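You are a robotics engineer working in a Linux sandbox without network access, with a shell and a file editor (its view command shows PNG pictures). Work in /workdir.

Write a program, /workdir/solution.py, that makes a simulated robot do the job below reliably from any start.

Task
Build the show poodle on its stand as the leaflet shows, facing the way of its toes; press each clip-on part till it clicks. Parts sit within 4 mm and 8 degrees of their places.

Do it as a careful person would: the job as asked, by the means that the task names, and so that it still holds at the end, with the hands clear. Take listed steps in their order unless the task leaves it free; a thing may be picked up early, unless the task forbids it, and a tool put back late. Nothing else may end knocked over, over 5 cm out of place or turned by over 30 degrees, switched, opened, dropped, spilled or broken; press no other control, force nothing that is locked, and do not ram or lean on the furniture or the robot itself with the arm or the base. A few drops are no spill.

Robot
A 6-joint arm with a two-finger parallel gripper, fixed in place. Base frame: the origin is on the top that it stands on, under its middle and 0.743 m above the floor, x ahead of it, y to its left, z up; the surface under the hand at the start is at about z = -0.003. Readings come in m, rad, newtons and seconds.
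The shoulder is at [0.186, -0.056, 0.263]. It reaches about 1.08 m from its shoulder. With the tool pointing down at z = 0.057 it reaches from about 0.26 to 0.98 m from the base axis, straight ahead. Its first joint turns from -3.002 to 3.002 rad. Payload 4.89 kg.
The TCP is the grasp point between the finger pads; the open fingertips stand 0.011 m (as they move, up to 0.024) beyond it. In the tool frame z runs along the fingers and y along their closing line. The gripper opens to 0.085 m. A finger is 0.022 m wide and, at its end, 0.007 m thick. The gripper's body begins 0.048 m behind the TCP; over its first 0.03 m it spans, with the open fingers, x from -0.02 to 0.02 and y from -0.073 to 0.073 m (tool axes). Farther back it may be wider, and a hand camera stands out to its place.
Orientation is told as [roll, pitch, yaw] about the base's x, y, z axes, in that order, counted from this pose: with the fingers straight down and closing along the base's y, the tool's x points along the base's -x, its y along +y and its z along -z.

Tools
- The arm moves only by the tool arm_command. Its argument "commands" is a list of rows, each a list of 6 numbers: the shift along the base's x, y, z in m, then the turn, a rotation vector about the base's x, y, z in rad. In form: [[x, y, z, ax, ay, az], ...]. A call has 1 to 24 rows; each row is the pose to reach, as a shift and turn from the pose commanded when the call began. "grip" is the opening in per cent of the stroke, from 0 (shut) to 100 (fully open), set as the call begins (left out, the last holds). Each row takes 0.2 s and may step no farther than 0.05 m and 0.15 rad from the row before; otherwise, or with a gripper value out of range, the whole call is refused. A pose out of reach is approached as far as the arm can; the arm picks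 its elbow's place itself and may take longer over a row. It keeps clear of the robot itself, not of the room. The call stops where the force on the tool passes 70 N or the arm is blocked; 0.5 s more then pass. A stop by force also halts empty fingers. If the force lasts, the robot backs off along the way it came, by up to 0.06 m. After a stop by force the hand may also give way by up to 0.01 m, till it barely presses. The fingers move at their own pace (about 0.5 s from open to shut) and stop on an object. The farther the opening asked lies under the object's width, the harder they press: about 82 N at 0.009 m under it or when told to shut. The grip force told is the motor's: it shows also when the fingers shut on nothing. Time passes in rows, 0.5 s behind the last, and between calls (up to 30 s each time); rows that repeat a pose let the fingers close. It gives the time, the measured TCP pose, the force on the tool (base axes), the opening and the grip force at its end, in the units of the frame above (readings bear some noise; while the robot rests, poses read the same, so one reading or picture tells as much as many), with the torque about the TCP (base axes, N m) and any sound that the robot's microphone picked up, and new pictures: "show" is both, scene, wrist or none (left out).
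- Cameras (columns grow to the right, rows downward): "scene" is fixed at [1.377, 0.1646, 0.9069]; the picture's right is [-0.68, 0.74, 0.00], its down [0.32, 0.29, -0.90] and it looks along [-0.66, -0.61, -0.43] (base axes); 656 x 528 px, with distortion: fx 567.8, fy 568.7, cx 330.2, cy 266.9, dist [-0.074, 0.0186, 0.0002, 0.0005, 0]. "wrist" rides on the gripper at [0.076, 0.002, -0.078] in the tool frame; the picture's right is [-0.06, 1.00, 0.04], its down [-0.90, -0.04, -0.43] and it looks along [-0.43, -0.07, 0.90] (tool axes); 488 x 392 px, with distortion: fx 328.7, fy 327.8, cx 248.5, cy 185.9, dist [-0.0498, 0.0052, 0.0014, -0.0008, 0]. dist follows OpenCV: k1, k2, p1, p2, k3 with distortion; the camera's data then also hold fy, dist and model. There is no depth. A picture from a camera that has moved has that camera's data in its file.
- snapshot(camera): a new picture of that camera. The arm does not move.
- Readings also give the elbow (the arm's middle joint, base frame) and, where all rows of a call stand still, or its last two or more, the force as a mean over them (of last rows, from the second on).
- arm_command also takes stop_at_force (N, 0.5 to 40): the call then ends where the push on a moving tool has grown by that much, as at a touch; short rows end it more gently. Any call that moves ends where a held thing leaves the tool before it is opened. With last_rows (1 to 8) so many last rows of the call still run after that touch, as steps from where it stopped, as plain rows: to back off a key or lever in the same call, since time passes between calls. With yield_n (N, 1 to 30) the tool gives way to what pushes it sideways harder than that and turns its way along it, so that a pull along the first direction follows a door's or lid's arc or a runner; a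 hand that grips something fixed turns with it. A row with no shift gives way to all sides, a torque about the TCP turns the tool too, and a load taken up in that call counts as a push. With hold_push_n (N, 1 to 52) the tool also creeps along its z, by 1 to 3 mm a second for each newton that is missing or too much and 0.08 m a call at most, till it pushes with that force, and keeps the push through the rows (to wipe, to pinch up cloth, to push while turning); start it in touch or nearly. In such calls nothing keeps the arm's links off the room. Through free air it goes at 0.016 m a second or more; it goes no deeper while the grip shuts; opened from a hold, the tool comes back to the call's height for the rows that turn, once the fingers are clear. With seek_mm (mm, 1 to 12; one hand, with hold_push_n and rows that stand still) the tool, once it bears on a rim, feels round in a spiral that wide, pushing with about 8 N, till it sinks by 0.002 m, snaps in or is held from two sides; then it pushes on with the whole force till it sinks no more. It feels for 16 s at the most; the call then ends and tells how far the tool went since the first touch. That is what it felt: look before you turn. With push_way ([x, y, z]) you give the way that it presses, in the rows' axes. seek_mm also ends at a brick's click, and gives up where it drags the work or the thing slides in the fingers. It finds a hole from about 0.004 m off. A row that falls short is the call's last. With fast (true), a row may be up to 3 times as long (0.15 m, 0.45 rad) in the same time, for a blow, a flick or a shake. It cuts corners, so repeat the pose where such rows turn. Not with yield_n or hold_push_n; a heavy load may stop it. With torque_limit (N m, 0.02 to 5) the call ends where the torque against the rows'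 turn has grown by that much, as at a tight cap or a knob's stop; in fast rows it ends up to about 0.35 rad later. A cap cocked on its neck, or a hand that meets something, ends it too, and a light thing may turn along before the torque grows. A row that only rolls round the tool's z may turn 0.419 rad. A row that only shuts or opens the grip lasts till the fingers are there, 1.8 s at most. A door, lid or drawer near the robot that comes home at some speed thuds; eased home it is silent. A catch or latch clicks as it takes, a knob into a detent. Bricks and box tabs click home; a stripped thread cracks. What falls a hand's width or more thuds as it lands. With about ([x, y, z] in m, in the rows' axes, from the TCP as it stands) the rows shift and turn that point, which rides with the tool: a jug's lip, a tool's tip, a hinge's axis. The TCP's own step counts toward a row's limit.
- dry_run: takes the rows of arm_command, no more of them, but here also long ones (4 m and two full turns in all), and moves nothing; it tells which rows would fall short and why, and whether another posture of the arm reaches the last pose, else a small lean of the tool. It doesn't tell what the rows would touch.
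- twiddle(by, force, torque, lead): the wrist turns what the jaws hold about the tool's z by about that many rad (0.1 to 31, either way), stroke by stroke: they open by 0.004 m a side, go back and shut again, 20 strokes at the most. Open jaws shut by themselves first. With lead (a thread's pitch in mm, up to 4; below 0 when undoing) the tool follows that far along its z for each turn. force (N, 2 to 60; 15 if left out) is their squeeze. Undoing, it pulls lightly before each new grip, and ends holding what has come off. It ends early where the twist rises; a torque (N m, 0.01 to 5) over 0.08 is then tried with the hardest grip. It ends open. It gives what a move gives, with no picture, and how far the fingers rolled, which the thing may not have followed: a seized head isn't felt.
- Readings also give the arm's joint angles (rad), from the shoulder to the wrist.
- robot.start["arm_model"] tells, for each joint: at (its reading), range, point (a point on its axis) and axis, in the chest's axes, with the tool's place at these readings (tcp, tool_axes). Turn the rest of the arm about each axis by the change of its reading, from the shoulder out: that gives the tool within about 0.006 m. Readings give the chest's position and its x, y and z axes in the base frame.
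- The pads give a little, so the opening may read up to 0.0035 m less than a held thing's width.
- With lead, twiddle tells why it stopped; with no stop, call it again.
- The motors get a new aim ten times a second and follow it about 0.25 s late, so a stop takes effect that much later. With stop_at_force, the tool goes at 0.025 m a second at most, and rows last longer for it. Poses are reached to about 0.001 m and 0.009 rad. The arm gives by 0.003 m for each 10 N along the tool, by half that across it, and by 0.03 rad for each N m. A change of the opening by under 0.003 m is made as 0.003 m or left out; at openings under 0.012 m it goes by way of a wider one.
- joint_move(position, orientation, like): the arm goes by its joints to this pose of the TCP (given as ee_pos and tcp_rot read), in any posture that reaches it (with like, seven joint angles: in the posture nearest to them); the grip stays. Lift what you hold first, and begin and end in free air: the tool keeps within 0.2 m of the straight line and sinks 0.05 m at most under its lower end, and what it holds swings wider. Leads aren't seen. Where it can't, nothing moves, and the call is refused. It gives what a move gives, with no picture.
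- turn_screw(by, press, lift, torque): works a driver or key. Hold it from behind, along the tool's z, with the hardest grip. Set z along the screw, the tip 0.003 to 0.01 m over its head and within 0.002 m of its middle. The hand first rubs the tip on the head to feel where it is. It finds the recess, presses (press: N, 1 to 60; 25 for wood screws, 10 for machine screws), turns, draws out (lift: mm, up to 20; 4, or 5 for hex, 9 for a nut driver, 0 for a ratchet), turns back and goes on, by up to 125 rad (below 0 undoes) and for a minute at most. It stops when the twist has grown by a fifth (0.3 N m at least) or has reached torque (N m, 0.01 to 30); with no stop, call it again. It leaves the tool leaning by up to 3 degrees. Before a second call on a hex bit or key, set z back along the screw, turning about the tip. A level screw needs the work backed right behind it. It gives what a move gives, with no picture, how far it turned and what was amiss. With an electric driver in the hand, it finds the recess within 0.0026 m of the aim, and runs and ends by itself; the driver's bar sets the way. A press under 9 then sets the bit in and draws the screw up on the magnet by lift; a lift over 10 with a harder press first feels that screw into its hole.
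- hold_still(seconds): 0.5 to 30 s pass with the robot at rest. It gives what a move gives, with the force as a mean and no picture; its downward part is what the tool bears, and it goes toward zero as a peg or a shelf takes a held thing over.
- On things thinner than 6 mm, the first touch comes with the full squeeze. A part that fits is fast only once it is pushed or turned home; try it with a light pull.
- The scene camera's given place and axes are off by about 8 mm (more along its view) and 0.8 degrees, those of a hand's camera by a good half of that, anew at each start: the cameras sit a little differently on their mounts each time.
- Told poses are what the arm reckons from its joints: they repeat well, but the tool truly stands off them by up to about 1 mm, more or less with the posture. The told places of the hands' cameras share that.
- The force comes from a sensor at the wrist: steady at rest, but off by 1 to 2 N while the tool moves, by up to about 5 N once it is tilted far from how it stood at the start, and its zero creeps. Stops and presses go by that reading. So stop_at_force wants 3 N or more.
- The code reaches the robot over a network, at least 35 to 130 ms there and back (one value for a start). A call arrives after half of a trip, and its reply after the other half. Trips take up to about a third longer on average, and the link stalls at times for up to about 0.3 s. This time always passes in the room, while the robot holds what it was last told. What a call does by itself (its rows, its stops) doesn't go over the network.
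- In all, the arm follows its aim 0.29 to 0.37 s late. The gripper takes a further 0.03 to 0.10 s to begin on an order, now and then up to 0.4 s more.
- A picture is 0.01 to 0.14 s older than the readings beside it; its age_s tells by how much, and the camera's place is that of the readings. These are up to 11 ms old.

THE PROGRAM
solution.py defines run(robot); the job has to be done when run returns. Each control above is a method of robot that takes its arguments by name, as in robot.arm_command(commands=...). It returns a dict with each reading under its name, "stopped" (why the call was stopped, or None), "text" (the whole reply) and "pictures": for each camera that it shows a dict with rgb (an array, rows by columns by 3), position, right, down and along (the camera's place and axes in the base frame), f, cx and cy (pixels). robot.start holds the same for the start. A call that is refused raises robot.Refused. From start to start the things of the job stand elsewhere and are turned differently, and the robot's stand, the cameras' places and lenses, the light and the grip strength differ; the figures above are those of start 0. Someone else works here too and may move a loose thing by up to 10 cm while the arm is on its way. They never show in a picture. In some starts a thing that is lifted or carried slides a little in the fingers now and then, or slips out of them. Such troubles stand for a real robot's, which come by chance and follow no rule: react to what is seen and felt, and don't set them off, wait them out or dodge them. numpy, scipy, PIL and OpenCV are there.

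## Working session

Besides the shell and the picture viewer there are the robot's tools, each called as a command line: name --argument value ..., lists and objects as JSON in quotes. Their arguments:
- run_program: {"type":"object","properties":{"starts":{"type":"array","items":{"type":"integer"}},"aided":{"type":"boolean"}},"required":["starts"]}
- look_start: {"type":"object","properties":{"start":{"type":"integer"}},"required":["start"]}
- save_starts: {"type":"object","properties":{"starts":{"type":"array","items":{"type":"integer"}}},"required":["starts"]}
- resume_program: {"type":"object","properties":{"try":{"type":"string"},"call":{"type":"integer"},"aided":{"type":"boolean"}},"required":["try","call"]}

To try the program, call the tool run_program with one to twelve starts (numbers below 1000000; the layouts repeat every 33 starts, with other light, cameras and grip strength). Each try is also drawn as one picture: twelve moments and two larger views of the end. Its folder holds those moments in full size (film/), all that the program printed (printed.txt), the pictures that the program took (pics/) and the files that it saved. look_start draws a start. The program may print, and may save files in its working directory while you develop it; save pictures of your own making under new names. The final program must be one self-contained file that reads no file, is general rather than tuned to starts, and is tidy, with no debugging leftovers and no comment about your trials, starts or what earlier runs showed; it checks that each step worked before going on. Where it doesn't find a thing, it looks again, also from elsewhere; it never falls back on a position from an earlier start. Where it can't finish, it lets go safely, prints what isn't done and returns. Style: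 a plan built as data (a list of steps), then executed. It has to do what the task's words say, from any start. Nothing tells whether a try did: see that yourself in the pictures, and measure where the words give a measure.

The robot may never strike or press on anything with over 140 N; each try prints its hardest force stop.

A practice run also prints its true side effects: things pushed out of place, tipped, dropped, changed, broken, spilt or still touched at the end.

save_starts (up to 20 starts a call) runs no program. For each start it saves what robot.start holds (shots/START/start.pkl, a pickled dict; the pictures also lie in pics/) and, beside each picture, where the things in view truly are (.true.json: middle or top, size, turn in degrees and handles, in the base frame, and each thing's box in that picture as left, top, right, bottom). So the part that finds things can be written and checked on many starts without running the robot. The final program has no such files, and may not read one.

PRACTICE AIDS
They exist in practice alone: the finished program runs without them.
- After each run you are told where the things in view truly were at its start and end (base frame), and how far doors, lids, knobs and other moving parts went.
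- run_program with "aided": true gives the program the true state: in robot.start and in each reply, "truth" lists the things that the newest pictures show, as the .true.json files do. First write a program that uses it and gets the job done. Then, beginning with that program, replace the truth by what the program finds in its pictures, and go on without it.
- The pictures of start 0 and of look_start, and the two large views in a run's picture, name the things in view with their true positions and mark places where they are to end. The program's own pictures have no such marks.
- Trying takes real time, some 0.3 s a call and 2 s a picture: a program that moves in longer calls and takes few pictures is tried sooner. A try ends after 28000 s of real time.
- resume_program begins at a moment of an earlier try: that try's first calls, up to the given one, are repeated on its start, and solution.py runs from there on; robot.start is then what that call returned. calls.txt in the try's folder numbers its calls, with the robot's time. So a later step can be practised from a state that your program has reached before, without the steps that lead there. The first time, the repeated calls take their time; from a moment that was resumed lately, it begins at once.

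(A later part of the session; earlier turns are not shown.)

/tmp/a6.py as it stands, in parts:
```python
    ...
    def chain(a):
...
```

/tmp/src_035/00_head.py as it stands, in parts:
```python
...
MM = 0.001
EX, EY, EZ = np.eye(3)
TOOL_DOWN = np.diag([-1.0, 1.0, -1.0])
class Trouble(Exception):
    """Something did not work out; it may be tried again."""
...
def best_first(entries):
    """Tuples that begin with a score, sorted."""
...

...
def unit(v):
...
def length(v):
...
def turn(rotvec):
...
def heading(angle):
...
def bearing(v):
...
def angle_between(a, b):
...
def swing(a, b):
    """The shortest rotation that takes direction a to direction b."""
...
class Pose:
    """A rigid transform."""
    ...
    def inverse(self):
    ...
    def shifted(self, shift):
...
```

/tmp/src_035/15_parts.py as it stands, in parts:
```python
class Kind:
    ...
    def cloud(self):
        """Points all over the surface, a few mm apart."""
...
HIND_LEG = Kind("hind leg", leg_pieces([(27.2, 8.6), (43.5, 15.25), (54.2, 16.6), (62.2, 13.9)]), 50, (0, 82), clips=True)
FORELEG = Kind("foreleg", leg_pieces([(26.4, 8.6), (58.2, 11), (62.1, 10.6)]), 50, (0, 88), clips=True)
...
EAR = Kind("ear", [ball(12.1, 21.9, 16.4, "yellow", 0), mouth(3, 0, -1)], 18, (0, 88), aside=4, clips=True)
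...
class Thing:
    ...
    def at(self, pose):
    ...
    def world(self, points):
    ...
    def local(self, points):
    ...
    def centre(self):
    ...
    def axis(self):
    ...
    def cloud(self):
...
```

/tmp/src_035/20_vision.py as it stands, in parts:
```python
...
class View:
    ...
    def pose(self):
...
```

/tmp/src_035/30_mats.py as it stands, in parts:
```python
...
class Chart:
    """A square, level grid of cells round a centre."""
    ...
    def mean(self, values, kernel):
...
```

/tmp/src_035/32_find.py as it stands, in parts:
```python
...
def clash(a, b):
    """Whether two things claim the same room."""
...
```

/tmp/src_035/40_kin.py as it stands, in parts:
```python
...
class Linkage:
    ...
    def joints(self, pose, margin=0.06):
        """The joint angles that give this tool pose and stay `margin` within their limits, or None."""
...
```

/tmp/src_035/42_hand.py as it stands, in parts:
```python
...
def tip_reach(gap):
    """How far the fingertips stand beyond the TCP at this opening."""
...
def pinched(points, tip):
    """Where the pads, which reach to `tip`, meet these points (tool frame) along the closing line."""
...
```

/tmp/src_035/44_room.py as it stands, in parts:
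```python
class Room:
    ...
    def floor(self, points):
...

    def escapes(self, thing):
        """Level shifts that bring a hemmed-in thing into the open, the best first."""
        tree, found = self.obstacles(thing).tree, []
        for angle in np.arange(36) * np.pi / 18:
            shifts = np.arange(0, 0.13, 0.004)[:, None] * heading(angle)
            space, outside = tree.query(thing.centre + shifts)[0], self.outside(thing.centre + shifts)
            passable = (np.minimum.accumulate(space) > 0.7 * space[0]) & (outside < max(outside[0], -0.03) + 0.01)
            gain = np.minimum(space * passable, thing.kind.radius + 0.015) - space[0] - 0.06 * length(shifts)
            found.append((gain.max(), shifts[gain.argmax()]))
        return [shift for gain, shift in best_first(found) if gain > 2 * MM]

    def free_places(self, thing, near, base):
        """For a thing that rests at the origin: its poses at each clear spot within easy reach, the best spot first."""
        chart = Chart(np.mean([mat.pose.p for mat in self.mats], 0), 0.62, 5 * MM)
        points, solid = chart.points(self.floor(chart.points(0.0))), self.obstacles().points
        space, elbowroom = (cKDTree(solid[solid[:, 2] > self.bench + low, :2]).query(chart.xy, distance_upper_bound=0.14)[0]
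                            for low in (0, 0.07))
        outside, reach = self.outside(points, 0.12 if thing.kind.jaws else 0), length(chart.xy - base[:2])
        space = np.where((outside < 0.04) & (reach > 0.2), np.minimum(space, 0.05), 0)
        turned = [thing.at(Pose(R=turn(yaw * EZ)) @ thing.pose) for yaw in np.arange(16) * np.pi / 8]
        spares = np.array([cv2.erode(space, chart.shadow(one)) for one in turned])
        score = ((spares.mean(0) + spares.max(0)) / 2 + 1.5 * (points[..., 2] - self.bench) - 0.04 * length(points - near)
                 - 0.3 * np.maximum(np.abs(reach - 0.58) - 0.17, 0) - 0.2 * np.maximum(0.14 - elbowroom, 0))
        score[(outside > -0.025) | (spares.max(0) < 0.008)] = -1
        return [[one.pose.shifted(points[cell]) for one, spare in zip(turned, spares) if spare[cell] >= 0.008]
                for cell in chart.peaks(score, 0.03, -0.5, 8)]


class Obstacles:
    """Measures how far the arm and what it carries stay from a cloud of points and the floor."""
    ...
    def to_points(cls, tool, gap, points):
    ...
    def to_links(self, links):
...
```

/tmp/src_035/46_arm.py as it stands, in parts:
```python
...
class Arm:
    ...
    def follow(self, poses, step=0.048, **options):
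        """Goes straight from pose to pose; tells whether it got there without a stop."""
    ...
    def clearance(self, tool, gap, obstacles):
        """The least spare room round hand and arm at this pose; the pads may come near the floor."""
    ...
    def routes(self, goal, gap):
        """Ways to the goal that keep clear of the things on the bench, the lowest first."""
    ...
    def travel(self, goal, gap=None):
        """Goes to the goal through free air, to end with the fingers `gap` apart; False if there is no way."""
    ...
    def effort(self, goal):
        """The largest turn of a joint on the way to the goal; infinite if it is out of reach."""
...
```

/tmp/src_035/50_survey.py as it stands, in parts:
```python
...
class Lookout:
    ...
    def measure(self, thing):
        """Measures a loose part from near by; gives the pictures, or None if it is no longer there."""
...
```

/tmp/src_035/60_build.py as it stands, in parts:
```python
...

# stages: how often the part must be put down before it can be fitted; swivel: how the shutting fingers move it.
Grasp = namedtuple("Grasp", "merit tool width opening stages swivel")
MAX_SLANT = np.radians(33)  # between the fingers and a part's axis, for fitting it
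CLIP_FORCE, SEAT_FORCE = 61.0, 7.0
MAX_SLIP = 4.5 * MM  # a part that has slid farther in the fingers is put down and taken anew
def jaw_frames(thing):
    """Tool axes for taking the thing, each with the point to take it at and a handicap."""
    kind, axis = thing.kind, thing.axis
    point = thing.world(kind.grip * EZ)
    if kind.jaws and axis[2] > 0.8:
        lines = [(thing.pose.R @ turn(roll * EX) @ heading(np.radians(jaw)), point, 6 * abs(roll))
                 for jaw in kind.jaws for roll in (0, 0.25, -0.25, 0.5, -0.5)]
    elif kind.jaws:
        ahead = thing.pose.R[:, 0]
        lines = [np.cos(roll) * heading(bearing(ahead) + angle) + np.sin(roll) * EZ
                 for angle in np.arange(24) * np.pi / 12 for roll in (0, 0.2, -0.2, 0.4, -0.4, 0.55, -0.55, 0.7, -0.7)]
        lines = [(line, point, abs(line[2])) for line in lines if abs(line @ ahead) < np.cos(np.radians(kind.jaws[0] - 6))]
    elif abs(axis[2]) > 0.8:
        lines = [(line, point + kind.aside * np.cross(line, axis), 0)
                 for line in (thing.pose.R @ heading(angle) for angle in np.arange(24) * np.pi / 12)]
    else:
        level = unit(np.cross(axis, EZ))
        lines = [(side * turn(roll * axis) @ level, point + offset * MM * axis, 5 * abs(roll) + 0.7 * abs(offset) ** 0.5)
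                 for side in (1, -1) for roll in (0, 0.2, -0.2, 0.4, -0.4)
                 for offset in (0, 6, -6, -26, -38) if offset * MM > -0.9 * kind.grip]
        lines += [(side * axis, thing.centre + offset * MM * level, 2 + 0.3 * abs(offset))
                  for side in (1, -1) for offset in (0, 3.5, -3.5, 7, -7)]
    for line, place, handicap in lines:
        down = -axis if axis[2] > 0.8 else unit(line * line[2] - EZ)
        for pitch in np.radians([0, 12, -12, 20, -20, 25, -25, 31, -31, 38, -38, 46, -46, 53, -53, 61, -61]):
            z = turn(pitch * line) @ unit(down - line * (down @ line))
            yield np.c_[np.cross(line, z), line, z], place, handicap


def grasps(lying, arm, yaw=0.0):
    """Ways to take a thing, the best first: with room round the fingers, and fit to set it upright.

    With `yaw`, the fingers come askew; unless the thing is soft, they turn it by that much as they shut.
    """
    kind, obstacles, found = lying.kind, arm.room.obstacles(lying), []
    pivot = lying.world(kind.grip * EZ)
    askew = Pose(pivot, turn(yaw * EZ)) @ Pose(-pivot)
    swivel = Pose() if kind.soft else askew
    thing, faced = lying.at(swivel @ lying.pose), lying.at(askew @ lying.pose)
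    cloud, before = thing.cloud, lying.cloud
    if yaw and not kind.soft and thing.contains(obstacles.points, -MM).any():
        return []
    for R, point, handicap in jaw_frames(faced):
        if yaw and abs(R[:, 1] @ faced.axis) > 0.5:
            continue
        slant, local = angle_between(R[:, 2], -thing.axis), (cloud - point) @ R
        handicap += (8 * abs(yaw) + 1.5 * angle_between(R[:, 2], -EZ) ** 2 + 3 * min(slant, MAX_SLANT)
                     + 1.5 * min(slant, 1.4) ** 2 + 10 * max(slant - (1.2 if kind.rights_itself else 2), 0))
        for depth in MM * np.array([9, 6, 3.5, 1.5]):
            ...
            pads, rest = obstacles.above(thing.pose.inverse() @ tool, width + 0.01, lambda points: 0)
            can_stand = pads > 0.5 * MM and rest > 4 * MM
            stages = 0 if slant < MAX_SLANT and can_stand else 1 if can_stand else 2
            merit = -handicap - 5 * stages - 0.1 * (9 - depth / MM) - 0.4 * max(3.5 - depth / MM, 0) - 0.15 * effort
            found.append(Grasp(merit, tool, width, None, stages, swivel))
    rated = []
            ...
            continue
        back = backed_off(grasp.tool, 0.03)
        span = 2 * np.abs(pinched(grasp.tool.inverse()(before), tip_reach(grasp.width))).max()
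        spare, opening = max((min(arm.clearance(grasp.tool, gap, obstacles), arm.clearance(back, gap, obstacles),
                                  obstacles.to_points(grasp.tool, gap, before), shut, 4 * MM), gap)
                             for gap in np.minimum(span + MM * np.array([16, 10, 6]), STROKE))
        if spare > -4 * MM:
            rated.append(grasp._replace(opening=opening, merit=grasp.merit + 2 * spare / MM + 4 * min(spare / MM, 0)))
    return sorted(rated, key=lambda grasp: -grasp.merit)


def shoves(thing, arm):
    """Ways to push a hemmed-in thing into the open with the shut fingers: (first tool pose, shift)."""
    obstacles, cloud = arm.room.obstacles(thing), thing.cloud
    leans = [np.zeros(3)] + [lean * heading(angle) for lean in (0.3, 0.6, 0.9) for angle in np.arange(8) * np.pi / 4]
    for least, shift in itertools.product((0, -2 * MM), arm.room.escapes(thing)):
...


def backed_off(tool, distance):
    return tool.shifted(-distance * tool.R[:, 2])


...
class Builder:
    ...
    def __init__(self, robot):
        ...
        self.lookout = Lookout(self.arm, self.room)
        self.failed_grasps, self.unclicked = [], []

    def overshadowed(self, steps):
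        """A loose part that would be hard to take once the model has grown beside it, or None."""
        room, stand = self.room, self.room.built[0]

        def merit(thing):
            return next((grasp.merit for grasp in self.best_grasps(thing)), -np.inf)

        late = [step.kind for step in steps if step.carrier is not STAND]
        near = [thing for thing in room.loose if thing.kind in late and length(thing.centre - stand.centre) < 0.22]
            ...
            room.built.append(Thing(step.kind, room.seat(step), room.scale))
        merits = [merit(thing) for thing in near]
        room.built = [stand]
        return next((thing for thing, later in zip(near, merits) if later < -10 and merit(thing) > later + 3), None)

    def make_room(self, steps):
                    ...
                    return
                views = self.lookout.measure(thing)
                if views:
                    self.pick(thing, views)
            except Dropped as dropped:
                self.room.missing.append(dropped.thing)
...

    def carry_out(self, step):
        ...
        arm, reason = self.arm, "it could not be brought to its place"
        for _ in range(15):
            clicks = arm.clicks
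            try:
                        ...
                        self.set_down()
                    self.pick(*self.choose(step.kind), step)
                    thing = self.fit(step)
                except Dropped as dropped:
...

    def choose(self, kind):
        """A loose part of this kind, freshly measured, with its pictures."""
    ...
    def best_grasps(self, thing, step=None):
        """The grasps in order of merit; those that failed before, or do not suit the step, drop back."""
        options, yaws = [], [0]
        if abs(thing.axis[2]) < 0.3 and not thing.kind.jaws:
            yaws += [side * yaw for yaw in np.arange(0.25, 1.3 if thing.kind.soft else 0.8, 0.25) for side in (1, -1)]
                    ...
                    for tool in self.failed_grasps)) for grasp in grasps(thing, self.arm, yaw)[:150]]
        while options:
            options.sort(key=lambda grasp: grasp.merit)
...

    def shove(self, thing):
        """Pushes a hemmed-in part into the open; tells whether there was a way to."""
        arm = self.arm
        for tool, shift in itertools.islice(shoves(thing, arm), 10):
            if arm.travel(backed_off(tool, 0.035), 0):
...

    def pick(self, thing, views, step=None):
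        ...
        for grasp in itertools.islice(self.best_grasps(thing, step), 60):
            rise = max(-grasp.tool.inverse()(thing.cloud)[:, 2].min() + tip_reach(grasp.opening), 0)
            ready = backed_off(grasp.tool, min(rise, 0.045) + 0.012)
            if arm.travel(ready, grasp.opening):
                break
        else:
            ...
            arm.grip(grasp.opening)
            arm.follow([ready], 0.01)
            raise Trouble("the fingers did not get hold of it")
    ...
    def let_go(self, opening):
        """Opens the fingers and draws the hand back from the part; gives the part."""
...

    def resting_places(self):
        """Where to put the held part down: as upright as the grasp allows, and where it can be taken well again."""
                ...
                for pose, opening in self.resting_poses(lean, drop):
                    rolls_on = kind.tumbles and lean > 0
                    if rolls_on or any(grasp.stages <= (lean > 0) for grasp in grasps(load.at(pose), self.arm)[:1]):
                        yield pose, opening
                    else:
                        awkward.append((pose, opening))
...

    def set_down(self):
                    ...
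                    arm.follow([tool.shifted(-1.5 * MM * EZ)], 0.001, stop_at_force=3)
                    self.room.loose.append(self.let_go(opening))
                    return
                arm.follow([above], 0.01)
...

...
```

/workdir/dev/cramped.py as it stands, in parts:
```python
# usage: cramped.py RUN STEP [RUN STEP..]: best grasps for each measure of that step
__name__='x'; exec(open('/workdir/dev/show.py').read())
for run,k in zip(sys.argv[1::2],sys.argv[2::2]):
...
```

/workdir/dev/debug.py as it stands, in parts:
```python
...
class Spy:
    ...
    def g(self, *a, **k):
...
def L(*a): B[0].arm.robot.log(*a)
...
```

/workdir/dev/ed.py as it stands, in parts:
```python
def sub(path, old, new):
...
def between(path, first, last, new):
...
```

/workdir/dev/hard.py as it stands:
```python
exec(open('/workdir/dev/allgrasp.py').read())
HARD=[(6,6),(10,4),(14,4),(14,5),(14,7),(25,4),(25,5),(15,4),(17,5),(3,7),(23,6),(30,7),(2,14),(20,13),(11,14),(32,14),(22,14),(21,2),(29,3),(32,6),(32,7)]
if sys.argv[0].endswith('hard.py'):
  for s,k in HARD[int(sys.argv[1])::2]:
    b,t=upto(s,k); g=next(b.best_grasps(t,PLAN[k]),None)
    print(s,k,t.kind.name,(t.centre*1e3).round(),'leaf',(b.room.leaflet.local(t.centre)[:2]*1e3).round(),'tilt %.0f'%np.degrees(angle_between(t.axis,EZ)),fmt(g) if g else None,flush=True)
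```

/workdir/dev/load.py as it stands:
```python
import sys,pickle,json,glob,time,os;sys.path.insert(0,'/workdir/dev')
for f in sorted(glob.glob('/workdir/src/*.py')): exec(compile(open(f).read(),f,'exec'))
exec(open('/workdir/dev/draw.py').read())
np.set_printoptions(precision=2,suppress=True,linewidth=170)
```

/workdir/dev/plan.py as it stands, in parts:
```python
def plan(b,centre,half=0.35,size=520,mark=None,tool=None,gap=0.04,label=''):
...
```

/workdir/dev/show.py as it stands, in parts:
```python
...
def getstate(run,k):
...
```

```bash
cd /workdir && python3 dev/hard.py 0 > /tmp/hard_old0.txt 2>&1 & cd /workdir && python3 dev/hard.py 1 > /tmp/hard_old1.txt 2>&1; wait; cd /workdir; cat > /tmp/e1.py <<'E'
exec(open('/workdir/dev/ed.py').read())
B='src/60_build.py'
sub(B,'''# stages: how often the part must be put down before it can be fitted; swivel: how the shutting fingers move it.
Grasp = namedtuple("Grasp", "merit tool width opening stages swivel")
MAX_SLANT = np.radians(33)  # between the fingers and a part's axis, for fitting it
''','''# stages: how often the part must be put down before it can be fitted; swivel: how the shutting fingers move it;
# ready: the tool's pose before it closes in.
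Grasp = namedtuple("Grasp", "merit tool width stages swivel opening ready", defaults=(None, None))
FIT_SLANT, STAND_SLANT = np.radians([33, 78])  # at most, between the fingers and a part's axis, to fit it or stand it up
''')
s=open('/workdir/'+B).read().replace('MAX_SLANT','FIT_SLANT'); open('/workdir/'+B,'w').write(s)
sub(B,'''def grasps(lying, arm, yaw=0.0):
    """Ways to take a thing, the best first: with room round the fingers, and fit to set it upright.

    With `yaw`, the fingers come askew; unless the thing is soft, they turn it by that much as they shut.
    """
    kind, obstacles, found = lying.kind, arm.room.obstacles(lying), []
    pivot = lying.world(kind.grip * EZ)
''','''def grasps(lying, arm, yaw=0.0, height=0.0):
    """Ways to take a thing, the best first: with room round the fingers, and fit to set it upright.

    With `yaw`, the fingers come askew, at this `height` on its axis; unless the thing is soft, they
    turn it by that much as they shut.
    """
    kind, obstacles, found = lying.kind, arm.room.obstacles(lying), []
    pivot = lying.world(height * EZ)
''')
sub(B,"if yaw and abs(R[:, 1] @ faced.axis) > 0.5:","if yaw and (abs(R[:, 1] @ faced.axis) > 0.5 or length(point - pivot) > 0.01):")
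sub(B,'''            can_stand = pads > 0.5 * MM and rest > 4 * MM
''','''            can_stand = pads > 0.5 * MM and rest > 4 * MM and slant < STAND_SLANT
''')
sub(B,"Grasp(merit, tool, width, None, stages, swivel)","Grasp(merit, tool, width, stages, swivel)")
sub(B,'''        back = backed_off(grasp.tool, 0.03)
        span = 2 * np.abs(pinched(grasp.tool.inverse()(before), tip_reach(grasp.width))).max()
''','''        back, local = backed_off(grasp.tool, 0.03), grasp.tool.inverse()(before)
        span = 2 * np.abs(pinched(local, tip_reach(grasp.width))).max()
''')
sub(B,'''        if spare > -4 * MM:
            rated.append(grasp._replace(opening=opening, merit=grasp.merit + 2 * spare / MM + 4 * min(spare / MM, 0)))
''','''        ready = backed_off(grasp.tool, np.clip(tip_reach(opening) - local[:, 2].min(), 0, 0.045) + 0.012)
        if spare > -4 * MM and arm.effort(ready) < np.inf:
            merit = grasp.merit + 2 * spare / MM + 4 * min(spare / MM, 0)
            rated.append(grasp._replace(merit=merit, opening=opening, ready=ready))
''')
between(B,'''        options, yaws = [], [0]
''','''        while options:''','''        kind, options, approaches = thing.kind, [], [(0, 0)]
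        if abs(thing.axis[2]) < 0.3 and not kind.jaws:
            heights = [kind.grip] + [kind.grip - 0.038] * (kind.grip > 0.045)
            approaches += [(side * yaw, height) for yaw in np.arange(0.25, 1.3 if kind.soft else 0.8, 0.25)
                           for side in (1, -1) for height in heights]
        for yaw, height in approaches:
            if all(grasp.merit < -9 - 8 * abs(yaw) for grasp in options):
                options += [grasp._replace(merit=grasp.merit - 10 * sum(
                    length(tool.p - grasp.tool.p) < 5 * MM and np.abs(np.diag(tool.R.T @ grasp.tool.R)).min() > 0.96
                    for tool in self.failed_grasps)) for grasp in grasps(thing, self.arm, yaw, height)[:150]]
''')
sub(B,'''            rise = max(-grasp.tool.inverse()(thing.cloud)[:, 2].min() + tip_reach(grasp.opening), 0)
            ready = backed_off(grasp.tool, min(rise, 0.045) + 0.012)
            if arm.travel(ready, grasp.opening):
''','''            if arm.travel(grasp.ready, grasp.opening):
''')
sub(B,"arm.follow([ready], 0.01)","arm.follow([grasp.ready], 0.01)")
E
python3 /tmp/e1.py && python3 dev/cramped.py 035_start1004 4 && python3 dev/cramped.py 035_start1004 5 | head -2; cat /tmp/hard_old?.txt
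```

```text
035_start1004 234 hind leg [ 261. -841.    8.] 9.5s ['m-26.9 w35 o46 s2 yaw-0.25 tilt62', 'm-29.3 w35 o52 s2 yaw-0.25 tilt62', 'm-35.2 w33 o50 s2 yaw-0.25 tilt62']
035_start1004 261 hind leg [ 573. -371.   18.] 2.0s ['m-1.6 w35 o51 s1 yaw0.00 tilt12', 'm-1.8 w35 o51 s1 yaw0.00 tilt27', 'm-1.9 w35 o51 s1 yaw0.00 tilt12']
035_start1004 286 hind leg [ 568. -379.   42.] 3.1s ['m7.9 w35 o51 s0 yaw0.00 tilt1', 'm7.9 w35 o51 s0 yaw0.00 tilt1', 'm7.9 w35 o51 s0 yaw0.00 tilt1']
035_start1004 361 hind leg [ 250. -905.    9.] 11.1s []
035_start1004 376 hind leg [ 250. -905.    9.] 9.8s []
6 6 foreleg [ 451. -696.    5.] leaf [-322.   10.] tilt 89 m-31 w17 o32 s2 yaw0.0 tilt11
14 4 hind leg [ 269. -845.    7.] leaf [-314.   11.] tilt 80 m-33 w35 o41 s2 yaw0.0 tilt25
14 7 foreleg [ 282. -908.    3.] leaf [-377.   -1.] tilt 85 m-37 w23 o34 s2 yaw0.2 tilt23
25 5 hind leg [ 410. -714.   10.] leaf [-255.   20.] tilt 82 m-7 w35 o51 s1 yaw0.0 tilt30
17 5 hind leg [ 108. -856.    9.] leaf [-355.  -30.] tilt 83 m-6 w32 o48 s1 yaw0.0 tilt26
23 6 foreleg [ 235. -743.   10.] leaf [-260.   92.] tilt 87 m-12 w22 o40 s1 yaw-0.5 tilt38
2 14 ear [ 266. -140.    4.] leaf [270.  99.] tilt 81 m-18 w41 o57 s2 yaw0.0 tilt46
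11 14 ear [ 467. -510.   11.] leaf [   2. -279.] tilt 88 m-1 w24 o40 s1 yaw0.0 tilt53
22 14 ear [ 367. -305.    1.] leaf [156. -92.] tilt 87 m-12 w36 o52 s2 yaw0.0 tilt20
29 3 ankle cuff [797. 685.   6.] leaf [-529. -233.] tilt 1 m-1 w34 o50 s1 yaw0.0 tilt39
32 7 foreleg [ 310. -816.   19.] leaf [-281.  -50.] tilt 90 m-1 w23 o39 s1 yaw0.0 tilt38
10 4 hind leg [ 321. -875.    7.] leaf [-408.  -28.] tilt 80 m-10 w34 o45 s1 yaw0.2 tilt11
14 5 hind leg [ 240. -913.    7.] leaf [-381.   42.] tilt 82 m-38 w35 o54 s2 yaw0.5 tilt16
25 4 hind leg [ 417. -851.    9.] leaf [-391.   41.] tilt 81 m-13 w35 o52 s1 yaw0.2 tilt11
15 4 hind leg [ 241. -763.   13.] leaf [-267.   29.] tilt 81 m-12 w31 o47 s2 yaw0.0 tilt30
3 7 foreleg [ 451. -850.   11.] leaf [-389.   -6.] tilt 99 m-8 w22 o38 s1 yaw0.0 tilt27
30 7 foreleg [ 639. -432.    4.] leaf [-256.   16.] tilt 88 m-15 w19 o42 s2 yaw-0.2 tilt38
20 13 ear [  61. -269.   10.] leaf [265. 116.] tilt 81 None
32 14 ear [ 374. -418.   11.] leaf [122. -70.] tilt 100 m-23 w37 o49 s2 yaw0.0 tilt25
21 2 ankle cuff [ 306. -825.   13.] leaf [-332. -158.] tilt 1 m7 w31 o47 s0 yaw0.0 tilt11
32 6 foreleg [ 150. -859.   10.] leaf [-341.  104.] tilt 88 m-7 w23 o39 s2 yaw0.0 tilt12
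```

```bash
cd /workdir && cat > /tmp/a9.py <<'E'
__name__='x'; exec(open('/workdir/dev/show.py').read()); exec(open('/workdir/dev/plan.py').read())
b=getstate('035_start1004',4); L=b.arm.linkage; lf=b.room.leaflet
print(lf.world(lf.kind.points)*1e3)
for t in [t for t in b.room.loose if t.kind in(HIND_LEG,FORELEG) and t.axis[2]<.5]:
  ob=Obstacles(lf.cloud,b.room.floor); P=min((t.world(h*MM*EZ) for h in (12,56)),key=length)
  print(t.kind.name,P*1e3,np.degrees(bearing(t.axis))); AZ=list(range(0,46,8))+list(range(144,201,8)); print('   ',*['%6d'%a for a in AZ])
  for tilt in range(10,70,10):
    row=[]
    for az in AZ:
        z=-(np.sin(np.radians(tilt))*heading(np.radians(az))+np.cos(np.radians(tilt))*EZ); R=swing(-EZ,z)@TOOL_DOWN
        j=L.joints(Pose(P-.018*z,R)); j=j if j is not None else L.joints(Pose(P-.018*z,R@turn(EZ*2)))
        if j is None: row.append('     .'); continue
        d=[ob.to_links([l]) for l in L.chain(j)[1]]; row.append('%4d:%d'%(1e3*min(d),np.argmin(d)))
    print('%3d'%tilt,*row)
E
python3 /tmp/a9.py; sed -n 74,118p src/32_find.py
```

```text
[[ 281.81 -751.72   -6.73]
 [ 267.79 -752.29   17.71]
 [ 253.78 -752.86   42.15]
 ...
 [  90.88 -318.7   213.24]
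 [  93.79 -318.58  237.68]
 [  96.69 -318.46  262.13]]
foreleg [ 281.16 -890.97    6.15] 85.65026359848564
         0      8     16     24     32     40    144    152    160    168    176    184    192    200
 10      .      .  -21:1  -22:1  -27:3  -33:3  -57:3  -51:3  -46:3  -42:1  -41:1  -40:1  -39:1      .
 20      .      .   -8:1   -5:3  -15:3  -25:3  -50:4  -49:4  -50:4  -39:4  -27:4  -15:4   -6:1      .
 30      .      .      .   10:3   -2:3  -13:3  -52:4  -50:4  -50:4  -49:4  -32:4  -14:4      .      .
 40      .      .      .   20:1    8:3   -7:3  -50:4  -49:5  -48:5  -52:4  -34:4  -11:2      .      .
 50      .      .      .   18:1   12:3   -6:3  -50:5  -50:5  -51:5  -48:4  -32:4  -35:2      .      .
 60      .      .      .    2:6    1:3  -16:3  -51:6  -52:5  -43:5  -32:4  -19:4  -71:2      .      .
hind leg [ 248.09 -878.56    5.32] -86.80871055427477
         0      8     16     24     32     40    144    152    160    168    176    184    192    200
 10  -41:1  -42:1  -45:3  -52:3  -59:3  -65:3  -50:4  -52:4  -47:4  -42:4  -36:4  -29:4  -23:4  -16:4
 20      .  -17:3  -27:3  -37:3  -44:3  -52:3  -52:4  -53:4  -52:4  -52:4  -42:4  -29:4  -16:4   -4:4
 30      .   -5:1   -8:3  -19:3  -29:3  -41:3  -49:4  -53:4  -51:5  -49:5  -43:4  -25:4   -6:4      .
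 40      .      .    6:3   -6:3  -19:3  -34:3  -49:5  -52:5  -50:5  -44:5  -37:4  -16:4  -37:2      .
 50      .      .   10:1    0:3  -16:3  -34:3  -52:5  -43:4  -30:4  -21:4  -14:4   -9:2      .      .
 60      .      .      .    0:3  -19:3  -40:3  -45:6  -28:4  -15:4   -3:4    1:6  -41:2      .      .
hind leg [ 276.69 -831.71   12.05] 31.483284264470225
         0      8     16     24     32     40    144    152    160    168    176    184    192    200
 10  -28:3  -30:3  -32:3  -35:3  -38:3  -42:3  -61:3  -59:3  -56:3  -53:3  -51:3  -51:3  -51:3  -51:3
 20    2:3    0:3   -5:3  -10:3  -17:3  -25:3  -53:4  -50:4  -51:4  -53:4  -51:4  -50:4  -51:4  -46:4
 30   29:3   23:3   17:3    8:3   -1:3  -13:3  -50:4  -51:4  -52:4  -52:4  -52:4  -51:4  -53:4  -35:4
 40   16:1   43:3   34:3   22:3    8:3   -6:3  -52:4  -52:4  -52:4  -51:5  -51:5  -51:4  -43:4  -19:4
 50      .   29:6   29:6   29:6   13:3   -5:3  -52:6  -52:5  -53:5  -48:5  -41:4  -37:4  -27:4  -25:2
 60      .      .    8:6    8:6    8:6  -11:3  -52:6  -52:5  -46:6  -31:4  -22:5  -16:4   -7:2      .
def find_leaflet(views, bench):
    """The leaflet on its easel, as a wedge, from the print that matches between pictures."""
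    sift, points = cv2.SIFT_create(contrastThreshold=0.02), []
    marks = [sift.detectAndCompute(cv2.normalize(view.planes[..., 0], None, 0, 255, cv2.NORM_MINMAX, cv2.CV_8U), view.clear)
             for view in views]
    for (one, (keys, codes)), (two, (other_keys, other_codes)) in itertools.combinations(zip(views, marks), 2):
        base = two.pose.p - one.pose.p
        if not 0.06 < length(base) < 0.35 or min(len(keys), len(other_keys)) < 10:
            continue
        for best, second in cv2.BFMatcher().knnMatch(codes, other_codes, k=2):
            if best.distance < 0.75 * second.distance:
                rays = np.c_[one.rays(keys[best.queryIdx].pt), -two.rays(other_keys[best.trainIdx].pt)]
                depths = np.linalg.lstsq(rays, base, rcond=None)[0]
                if length(rays @ depths - base) < 4 * MM and 0.1 < depths.min() and depths.max() < 0.8:
                    points.append(one.pose.p + depths[0] * rays[:, 0])
    points = np.array([point for point in points if 0.015 < point[2] - bench < 0.4])
    random, members = np.random.default_rng(0), []
    for _ in range(600 if len(points) > 30 else 0):
        a, b, c = points[random.choice(len(points), 3, replace=False)]
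        normal = unit(np.cross(b - a, c - a))
        close = points[(np.abs((points - a) @ normal) < 4 * MM) & (points[:, 2] > bench + 0.04)]
        if 0.1 < abs(normal[2]) < 0.8 and len(close) > len(members):
            members = close
    if len(members) < 30:
        raise Trouble("the leaflet was not found")
    middle = members.mean(0)
    normal = np.linalg.svd(members - middle, full_matrices=False)[2][2]
    normal *= np.sign(normal[2])
    along = unit(np.cross(EZ, normal))
    up = np.cross(normal, along)
    spread = np.sort((members - middle) @ along)[[2, -3]]
    half = max(215 + max(404 - np.ptp(spread) / MM, 0) / 2, np.ptp(spread) / MM / 2 + 10)
    foot = middle + along * spread.mean() - up * (middle[2] - bench) / up[2]
    top = 310 * np.array([length(up[:2]), up[2]])
    section = np.vstack([np.linspace((-5, 0), top - (5, 0), 12), np.linspace((top[0] + 40, 0), top + (8, 0), 12)])
    wedge = Piece([(x, y, z) for x in np.linspace(-half, half, 16) for y, z in section], "steel")
    return Thing(Kind("leaflet", [wedge]), Pose(foot, np.c_[along, np.cross(EZ, along), EZ]))


def rest_poses(kind, scale):
    """The kind's ways of lying on the level z = 0, each as a list of things turned about z."""
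    ups = [(lean, 90) for lean in kind.leans] + [(lean, side * way) for lean, way in kind.tumbles for side in (1, -1)]
    for lean, way in ups:
        count = 1 if kind.jaws is None and lean % 180 == 0 else 24 if kind.radius < 0.06 else 48
        things = []
```

View /workdir/runs/035_start1004/film.png

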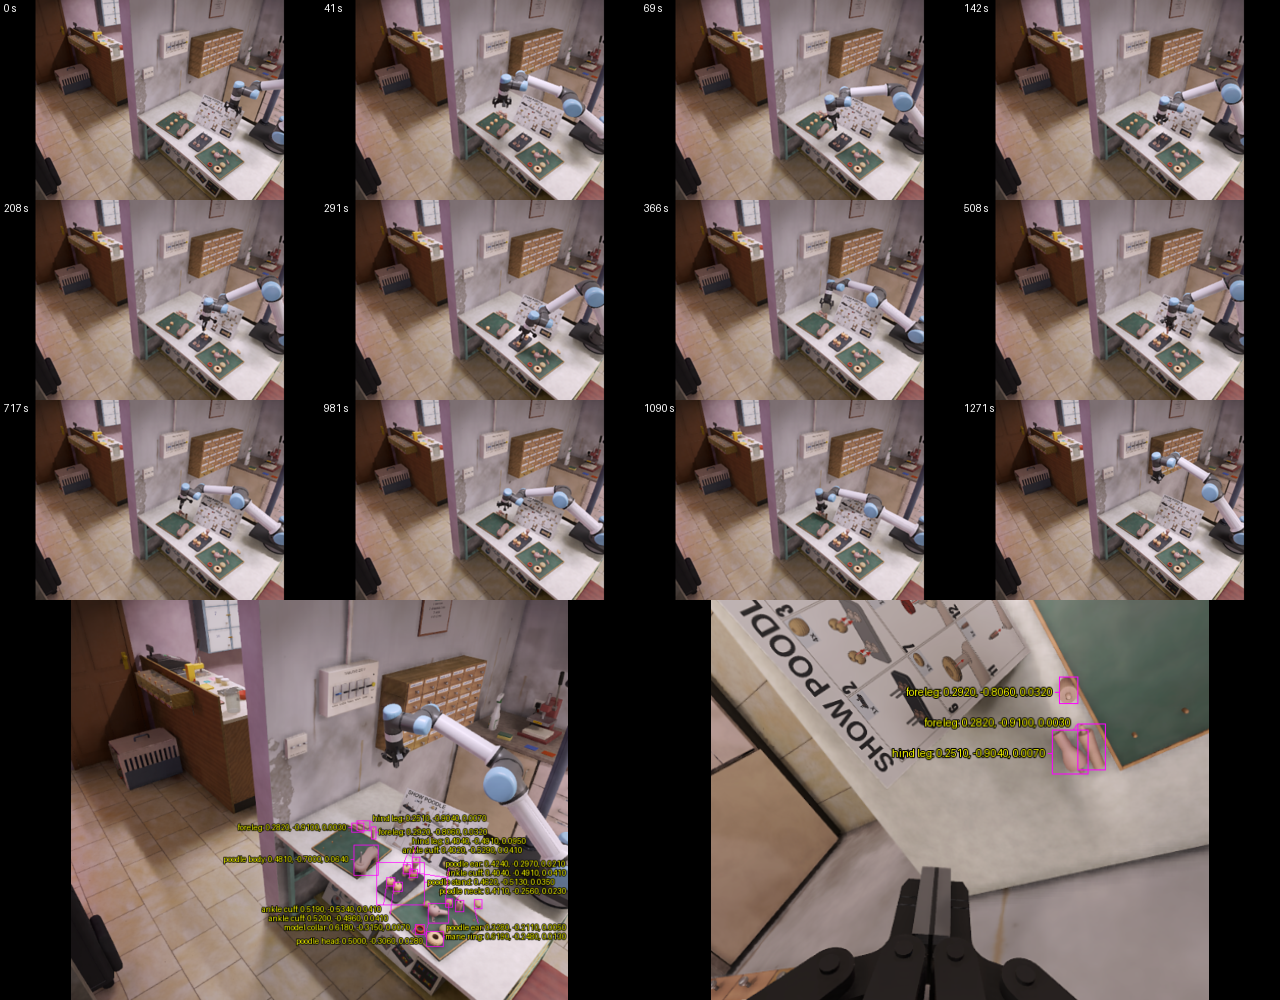

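```bash
cd /workdir && cat > /tmp/a10.py <<'E'
__name__='x'; exec(open('/workdir/dev/show.py').read()); exec(open('/workdir/dev/plan.py').read())
fmt=lambda g:'m%.1f w%.0f o%.0f s%d tilt%.0f az%.0f roll%.2f'%(g.merit,g.width*1e3,g.opening*1e3,g.stages,np.degrees(angle_between(g.tool.R[:,2],-EZ)),np.degrees(bearing(-g.tool.R[:,2])),g.tool.R[2,1])
for run in sys.argv[1:]:
  b=getstate(run,4); all_=list(b.room.loose)
  for t in [t for t in all_ if t.kind in(HIND_LEG,FORELEG) and t.axis[2]<.5]:
    for alone in (0,1):
        b.room.loose=[u for u in all_ if u is t or not alone or u.kind not in (HIND_LEG,FORELEG)]
        print(t.kind.name,t.centre*1e3,'alone' if alone else '')
        for yaw,h in [(0,0)]+[(s*y,h) for y in (.25,.5,.75,1.) for s in (1,-1) for h in (.05,.012)]:
            G=grasps(t,b.arm,yaw,h)
            if G: print('    ',yaw,h,fmt(G[0]))
E
python3 /tmp/a10.py 035_start1004 > /tmp/o1 & python3 /tmp/a10.py 029_start14 > /tmp/o2; wait; cat /tmp/o1; echo; cat /tmp/o2
```

```text
foreleg [ 279.65 -910.75    5.07] 
     0 0 m-25.8 w23 o29 s1 tilt26 az26 roll-0.39
foreleg [ 279.65 -910.75    5.07] alone
     0 0 m-25.8 w23 o29 s1 tilt26 az26 roll-0.39
     -0.25 0.05 m-38.3 w23 o32 s1 tilt30 az26 roll-0.39
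     -1.0 0.05 m-15.1 w23 o85 s1 tilt31 az28 roll0.00
hind leg [ 249.55 -904.9     8.91] 
hind leg [ 249.55 -904.9     8.91] alone
     -0.5 0.05 m-47.5 w35 o53 s2 tilt38 az29 roll0.39
     1.0 0.012 m-24.4 w18 o85 s1 tilt30 az14 roll0.39
     -1.0 0.012 m-27.9 w18 o85 s2 tilt39 az20 roll0.20
hind leg [ 259.96 -841.95    8.88] 
     -0.25 0.05 m-25.5 w35 o46 s2 tilt62 az-171 roll0.20
     -0.25 0.012 m-48.2 w18 o40 s2 tilt47 az-175 roll-0.20
hind leg [ 259.96 -841.95    8.88] alone
     0 0 m-1.5 w35 o51 s1 tilt38 az31 roll0.00
     0.25 0.05 m-10.7 w35 o42 s1 tilt33 az30 roll0.20
     -0.25 0.05 m-2.2 w35 o52 s0 tilt53 az17 roll0.00
     -0.25 0.012 m-8.3 w30 o67 s0 tilt53 az17 roll0.00
     0.5 0.05 m-17.5 w35 o44 s1 tilt25 az3 roll-0.38
     -0.5 0.05 m-4.4 w35 o54 s1 tilt38 az3 roll0.00
     -0.5 0.012 m-12.1 w22 o84 s1 tilt39 az15 roll-0.20
     0.75 0.05 m-21.7 w35 o45 s1 tilt25 az17 roll-0.38
     -0.75 0.05 m-12.6 w35 o58 s1 tilt20 az-11 roll0.00
     -0.75 0.012 m-33.5 w19 o85 s1 tilt33 az5 roll0.20
     1.0 0.05 m-30.8 w35 o48 s2 tilt23 az3 roll0.38
     1.0 0.012 m-43.7 w18 o85 s2 tilt16 az-136 roll0.20
     -1.0 0.05 m-16.7 w35 o75 s1 tilt23 az1 roll0.20

foreleg [ 282.39 -907.94    3.34] 
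     0 0 m-37.6 w23 o29 s1 tilt26 az26 roll-0.39
foreleg [ 282.39 -907.94    3.34] alone
     0 0 m-37.6 w23 o29 s1 tilt26 az26 roll-0.39
     0.25 0.05 m-36.8 w23 o34 s2 tilt23 az-173 roll0.39
     -1.0 0.05 m-16.3 w23 o82 s1 tilt25 az28 roll0.00
hind leg [ 240.06 -912.94    7.44] 
     0.5 0.05 m-38.2 w35 o54 s2 tilt16 az162 roll0.20
hind leg [ 240.06 -912.94    7.44] alone
     0.5 0.05 m-38.2 w35 o54 s2 tilt16 az162 roll0.20
     -1.0 0.012 m-26.5 w18 o85 s2 tilt47 az19 roll0.20
hind leg [ 268.86 -845.19    7.36] 
hind leg [ 268.86 -845.19    7.36] alone
     0 0 m-6.7 w29 o45 s1 tilt33 az18 roll-0.20
     0.25 0.05 m-21.7 w35 o42 s1 tilt27 az27 roll-0.20
     0.25 0.012 m-37.4 w18 o39 s2 tilt27 az-156 roll0.20
     -0.25 0.05 m-4.2 w35 o52 s1 tilt31 az20 roll0.00
     -0.25 0.012 m-7.5 w31 o69 s0 tilt53 az20 roll0.00
     -0.5 0.05 m-6.2 w35 o55 s1 tilt31 az5 roll0.00
     -0.5 0.012 m-12.6 w19 o74 s1 tilt31 az5 roll0.00
     0.75 0.05 m-45.8 w35 o55 s2 tilt23 az-9 roll-0.38
     -0.75 0.05 m-8.5 w35 o59 s1 tilt20 az-9 roll0.00
     -0.75 0.012 m-33.4 w18 o50 s2 tilt61 az171 roll0.00
     -1.0 0.05 m-22.8 w35 o67 s1 tilt23 az3 roll0.20
```

```bash
cd /workdir && grep -l "^ shove" runs/0[23]*/trace.txt; cat > /tmp/e2.py <<'E'
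exec(open('/workdir/dev/ed.py').read())
B='src/60_build.py'; R='src/44_room.py'
between(R,'''    def escapes(self, thing):''','''        turned = [thing.at(''','''    def handicap(self, points, base):
        """How awkward places are for the arm: beside tall things, or very near or far."""
        solid = self.obstacles().points
        elbowroom = cKDTree(solid[solid[:, 2] > self.bench + 0.07, :2]).query(points[..., :2], distance_upper_bound=0.14)[0]
        reach = length((points - base)[..., :2])
        return 0.2 * np.maximum(0.14 - elbowroom, 0) + 0.3 * np.maximum(np.abs(reach - 0.58) - 0.17, 0)

    def escapes(self, thing, base):
        """Level shifts that bring a hemmed-in thing into the open, the best first."""
        tree, found = self.obstacles(thing).tree, []
        for angle in np.arange(36) * np.pi / 18:
            shifts = np.arange(0, 0.13, 0.004)[:, None] * heading(angle)
            places = thing.centre + shifts
            space, outside = np.minimum(tree.query(places)[0], thing.kind.radius + 0.015), self.outside(places)
            passable = (np.minimum.accumulate(space) > 0.7 * space[0]) & (outside < max(outside[0], -0.03) + 0.01)
            score = space - self.handicap(places, base) - 0.06 * length(shifts)
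            gain = passable * (score - score[0])
            found.append((gain.max(), shifts[gain.argmax()]))
        return [shift for gain, shift in best_first(found) if gain > 2 * MM]

    def free_places(self, thing, near, base):
        """For a thing that rests at the origin: its poses at each clear spot within easy reach, the best spot first."""
        chart = Chart(np.mean([mat.pose.p for mat in self.mats], 0), 0.62, 5 * MM)
        points, solid = chart.points(self.floor(chart.points(0.0))), self.obstacles().points
        space = cKDTree(solid[solid[:, 2] > self.bench, :2]).query(chart.xy, distance_upper_bound=0.05)[0]
        outside = self.outside(points, 0.12 if thing.kind.jaws else 0)
        space = np.where((outside < 0.04) & (length(chart.xy - base[:2]) > 0.2), np.minimum(space, 0.05), 0)
''')
sub(R,'''                 - 0.3 * np.maximum(np.abs(reach - 0.58) - 0.17, 0) - 0.2 * np.maximum(0.14 - elbowroom, 0))
''','''                 - self.handicap(points, base))
''')
sub(B,"for offset in (0, 6, -6, -26, -38) if","for offset in (0, 6, -6, -26, -38, -44) if")
sub(B,"np.arange(0.25, 1.3 if kind.soft else 0.8, 0.25)","np.arange(0.25, 1.3 if kind.soft else 1.1, 0.25)")
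between(B,'''    leans = [np.zeros(3)] + [lean''','''def backed_off''','''    leans = [np.zeros(3)] + [lean * heading(angle) for lean in (0.3, 0.6, 0.75, 0.9) for angle in np.arange(16) * np.pi / 8]
    for least, shift in itertools.product((0, -2 * MM), arm.room.escapes(thing, arm.linkage.base)[:12]):
        way = unit(shift)
        along, aside = ((cloud - thing.centre) @ np.c_[way, np.cross(EZ, way)]).T
        behind = np.r_[thing.centre[:2], cloud[:, 2].min()] + way * (along[np.abs(aside) < 0.015].min() - 0.015)
        places = [behind + offset * MM * np.cross(EZ, way) + share * np.ptp(cloud[:, 2]) * EZ
                  for offset in (0, 7, -7) for share in (0.3, 0.65)]
        for place, lean, yaw in itertools.product(places, leans, bearing(way) + np.arange(4) * np.pi / 2):
            tool = backed_off(Pose(place, turn(lean) @ turn(yaw * EZ) @ TOOL_DOWN), tip_reach(0))
            if arm.effort(backed_off(tool, 0.035)) < np.inf and all(
                    arm.clearance(tool.shifted(share * shift), 0, obstacles) > least for share in (0, 0.3, 0.6, 1.1)):
                yield tool, shift + 0.005 * way
                break


''')
sub(B,'''        self.failed_grasps, self.unclicked = [], []

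''','''        self.failed_grasps, self.laid, self.unclicked = [], [], []

    def merit(self, thing):
        return next((grasp.merit for grasp in self.best_grasps(thing)), -np.inf)

''')
sub(B,'''        room, stand = self.room, self.room.built[0]

        def merit(thing):
            return next((grasp.merit for grasp in self.best_grasps(thing)), -np.inf)

''','''        room, stand = self.room, self.room.built[0]
''')
sub(B,"merits = [merit(thing) for thing in near]","merits = [self.merit(thing) for thing in near]")
sub(B,"later < -10 and merit(thing) > later + 3), None)\n","""later < -10 and self.merit(thing) > later + 3), None)

    def in_the_way(self, thing):
        \"\"\"A loose neighbour that makes this part hard to take and is easier to take itself, or None.\"\"\"
        room, loose = self.room, self.room.loose
        near = [other for other in loose if other is not thing and length(other.centre - thing.centre) < 0.15]
        merit = self.merit(thing) if near else 0
        if merit > -15:
            return None
        room.loose = [other for other in loose if other not in near]
        grasp = next(self.best_grasps(thing), None)
        room.loose = loose
        if grasp is None or grasp.merit < merit + 8:
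            return None
        touched = (other for other in near if clash(thing.at(grasp.swivel @ thing.pose), other)
                   or min(Obstacles.to_points(tool, grasp.opening, other.cloud) for tool in (grasp.tool, grasp.ready)) < 4 * MM)
        return next((other for other in touched if self.merit(other) > merit), None)
""")
sub(B,'''                views = self.lookout.measure(thing)
                if views:
                    self.pick(thing, views)
            except Dropped''','''                self.pick(thing, self.lookout.measure(thing))
            except Dropped''')
sub(B,'''        for _ in range(15):
            clicks = arm.clicks''','''        self.laid.clear()
        for attempt in range(20):
            clicks = arm.clicks''')
sub(B,'''                    self.pick(*self.choose(step.kind), step)
''','''                    thing, views = self.choose(step.kind)
                    neighbour = self.in_the_way(thing) if attempt % 8 < 4 else None
                    if neighbour:
                        self.pick(neighbour, self.lookout.measure(neighbour))
                        continue
                    self.pick(thing, views, step)
''')
sub(B,'''        arm = self.arm
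        if sum(length(tool.p - thing.centre)''','''        """Takes and lifts a part that has just been measured in these views."""
        arm = self.arm
        if not views:
            raise Trouble("it has moved")
        if sum(length(tool.p - thing.centre)''')
sub(B,'''                    rolls_on = kind.tumbles and lean > 0
                    if rolls_on or any(grasp.stages <= (lean > 0) for grasp in grasps(load.at(pose), self.arm)[:1]):
                        yield pose, opening
''','''                    if self.is_handy(load.at(pose), lean > 0):
                        yield pose, opening
''')
sub(B,'''    def resting_places(self):''','''    def is_handy(self, thing, leaning):
        """Whether a part put down like this could be taken well again; it is not laid twice the same way."""
        if leaning and thing.kind.tumbles:
            return True
        if leaning and any(length(old.centre - thing.centre) < 0.03 and old.axis @ thing.axis > 0.6 for old in self.laid):
            return False
        return any(grasp.stages <= leaning for grasp in grasps(thing, self.arm)[:1])

    def resting_places(self):''')
sub(B,'''                    self.room.loose.append(self.let_go(opening))
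''','''                    self.laid += [arm.held] * (not arm.load.kind.rights_itself)
                    self.room.loose.append(self.let_go(opening))
''')
E
python3 /tmp/e2.py && cat > /tmp/a11.py <<'E'
__name__='x'; exec(open('/workdir/dev/show.py').read()); exec(open('/workdir/dev/plan.py').read())
b=getstate('031_start20',13); t=[t for t in b.room.loose if t.kind is EAR][0]
print([(s*1e3).round()[:2] for s in b.room.escapes(t,b.arm.linkage.base)]); t0=time.time(); ims=[]
for tool,shift in itertools.islice(shoves(t,b.arm),4):
    print(tool.p*1e3,tool.R[:,2],shift*1e3,len(list(itertools.islice(b.arm.routes(backed_off(tool,.035),0),2))),Obstacles.to_points(tool,0,t.cloud)*1e3,time.time()-t0)
for run in ('035_start1004','029_start14'):
  b=getstate(run,4)
  for i in range(6):
    ts=[t for t in b.room.loose if t.kind is HIND_LEG] or [t for t in b.room.loose if t.kind is FORELEG]
    if not ts: break
    t=min(ts,key=b.awkwardness); t0=time.time(); n=b.in_the_way(t); print(run,t.kind.name,t.centre,'->',n and (n.kind.name,n.centre),'%.0fs'%(time.time()-t0),b.merit(n or t)); b.room.loose.remove(n or t)
E
python3 /tmp/a11.py
```

```text
runs/020_start1/trace.txt
runs/021_start2/trace.txt
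runs/021_start25/trace.txt
runs/021_start32/trace.txt
runs/021_start6/trace.txt
runs/031_start20/trace.txt
runs/035_start1004/trace.txt
[array([ 98., -17.]), array([ 98., -36.]), array([100.,   0.]), array([102.,  18.])]
035_start1004 hind leg [ 0.26 -0.84  0.01] -> ('foreleg', array([ 0.29, -0.81,  0.03])) 14s 6.817898238569493
035_start1004 hind leg [ 0.26 -0.84  0.01] -> None 2s -1.4618243874457066
035_start1004 hind leg [ 0.25 -0.9   0.01] -> ('foreleg', array([ 0.28, -0.91,  0.01])) 54s -25.767917573534454
035_start1004 hind leg [ 0.25 -0.9   0.01] -> None 0s -24.42886020027542
029_start14 hind leg [ 0.27 -0.85  0.01] -> ('foreleg', array([ 0.28, -0.91,  0.  ])) 18s -37.613335191003735
029_start14 hind leg [ 0.27 -0.85  0.01] -> ('foreleg', array([ 0.29, -0.8 ,  0.03])) 21s 7.077317340818177
029_start14 hind leg [ 0.27 -0.85  0.01] -> None 4s -6.671217987926619
029_start14 hind leg [ 0.24 -0.91  0.01] -> None 0s -24.841160458870412
```

```bash
cd /workdir && cat > /tmp/a12.py <<'E'
__name__='x'; exec(open('/workdir/dev/show.py').read()); exec(open('/workdir/dev/plan.py').read())
b=getstate('031_start20',13); t=[t for t in b.room.loose if t.kind is EAR][0]; ob=b.room.obstacles(t); arm=b.arm; L=arm.linkage
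for name,P in (('behind',t.centre+[-.030,.008,.004]),('ahead',t.centre+[.03,-.005,.004]),('leafside',t.centre+[-.012,-.024,.004]),('at',t.centre)):
  out=[]
  for tilt in range(5,70,5):
    for az in range(-180,180,6):
        z=-(np.sin(np.radians(tilt))*heading(np.radians(az))+np.cos(np.radians(tilt))*EZ)
        best=None
        for yaw in range(0,360,15):
            T=backed_off(Pose(P,swing(-EZ,z)@turn(np.radians(yaw)*EZ)@TOOL_DOWN),tip_reach(0))
            if L.joints(T) is None:
                if yaw>30 and best is None: break
                continue
            c=(round(1e3*arm.clearance(T,0,ob)),tilt,az,yaw); best=max(best or c,c)
        if best: out.append(best)
  print(name,sorted(out)[::-1][:24])
E
python3 /tmp/a12.py
```

```text
behind [(4, 45, 162, 300), (3, 45, 168, 300), (0, 50, 162, 300), (0, 45, 174, 300), (0, 40, 168, 300), (-1, 45, 0, 255), (-2, 60, 168, 150), (-2, 50, 168, 300), (-3, 65, 168, 150), (-3, 45, -180, 255), (-3, 40, 174, 300), (-4, 35, 168, 300), (-5, 60, 174, 150), (-5, 55, 168, 135), (-5, 50, 174, 315), (-5, 50, 0, 225), (-6, 50, -180, 300), (-6, 35, 174, 240), (-7, 65, 174, 165), (-7, 65, 6, 345), (-7, 60, 6, 30), (-7, 50, -174, 270), (-7, 45, -6, 255), (-8, 60, -180, 150)]
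ahead [(10, 35, 6, 270), (10, 30, 6, 240), (9, 35, 0, 240), (8, 40, 12, 270), (7, 40, 6, 270), (7, 40, 0, 255), (6, 55, 18, 30), (6, 50, 18, 30), (6, 40, -6, 270), (6, 40, -12, 255), (6, 35, -6, 270), (6, 30, 0, 240), (5, 45, 12, 45), (5, 35, -12, 270), (4, 40, -18, 255), (3, 55, 12, 30), (3, 45, 6, 45), (2, 50, 12, 45), (2, 45, 0, 270), (1, 60, 18, 15), (1, 60, 12, 15), (1, 45, -12, 255), (1, 45, -18, 255), (1, 30, -6, 240)]
leafside [(-4, 45, 12, 255), (-6, 50, 0, 270), (-7, 50, 12, 285), (-7, 50, 6, 270), (-8, 50, 156, 255), (-8, 50, -6, 255), (-9, 60, 18, 45), (-9, 50, 162, 255), (-9, 45, 6, 285), (-9, 45, 0, 270), (-10, 55, 12, 240), (-10, 50, -12, 255), (-11, 65, 162, 165), (-11, 65, 156, 180), (-11, 60, 156, 165), (-11, 50, 168, 255), (-11, 45, -6, 270), (-12, 65, 168, 150), (-12, 65, 18, 0), (-12, 60, 162, 165), (-12, 60, 12, 45), (-12, 55, 162, 300), (-12, 55, 156, 285), (-12, 55, 6, 240)]
at [(5, 40, 6, 240), (0, 40, 0, 255), (-1, 45, 6, 240), (-2, 35, 0, 255), (-3, 65, 18, 15), (-3, 45, 0, 270), (-4, 65, 12, 0), (-4, 60, 12, 30), (-4, 55, 12, 30), (-4, 45, -6, 240), (-5, 50, 6, 225), (-5, 50, 0, 225), (-6, 40, -6, 255), (-7, 60, 6, 30), (-8, 65, 6, 345), (-8, 55, 6, 330), (-8, 50, -6, 225), (-8, 45, -12, 285), (-8, 35, -6, 255), (-9, 60, 0, 30), (-9, 30, -6, 255), (-10, 50, 162, 285), (-10, 50, -12, 225), (-10, 40, -12, 285)]
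```

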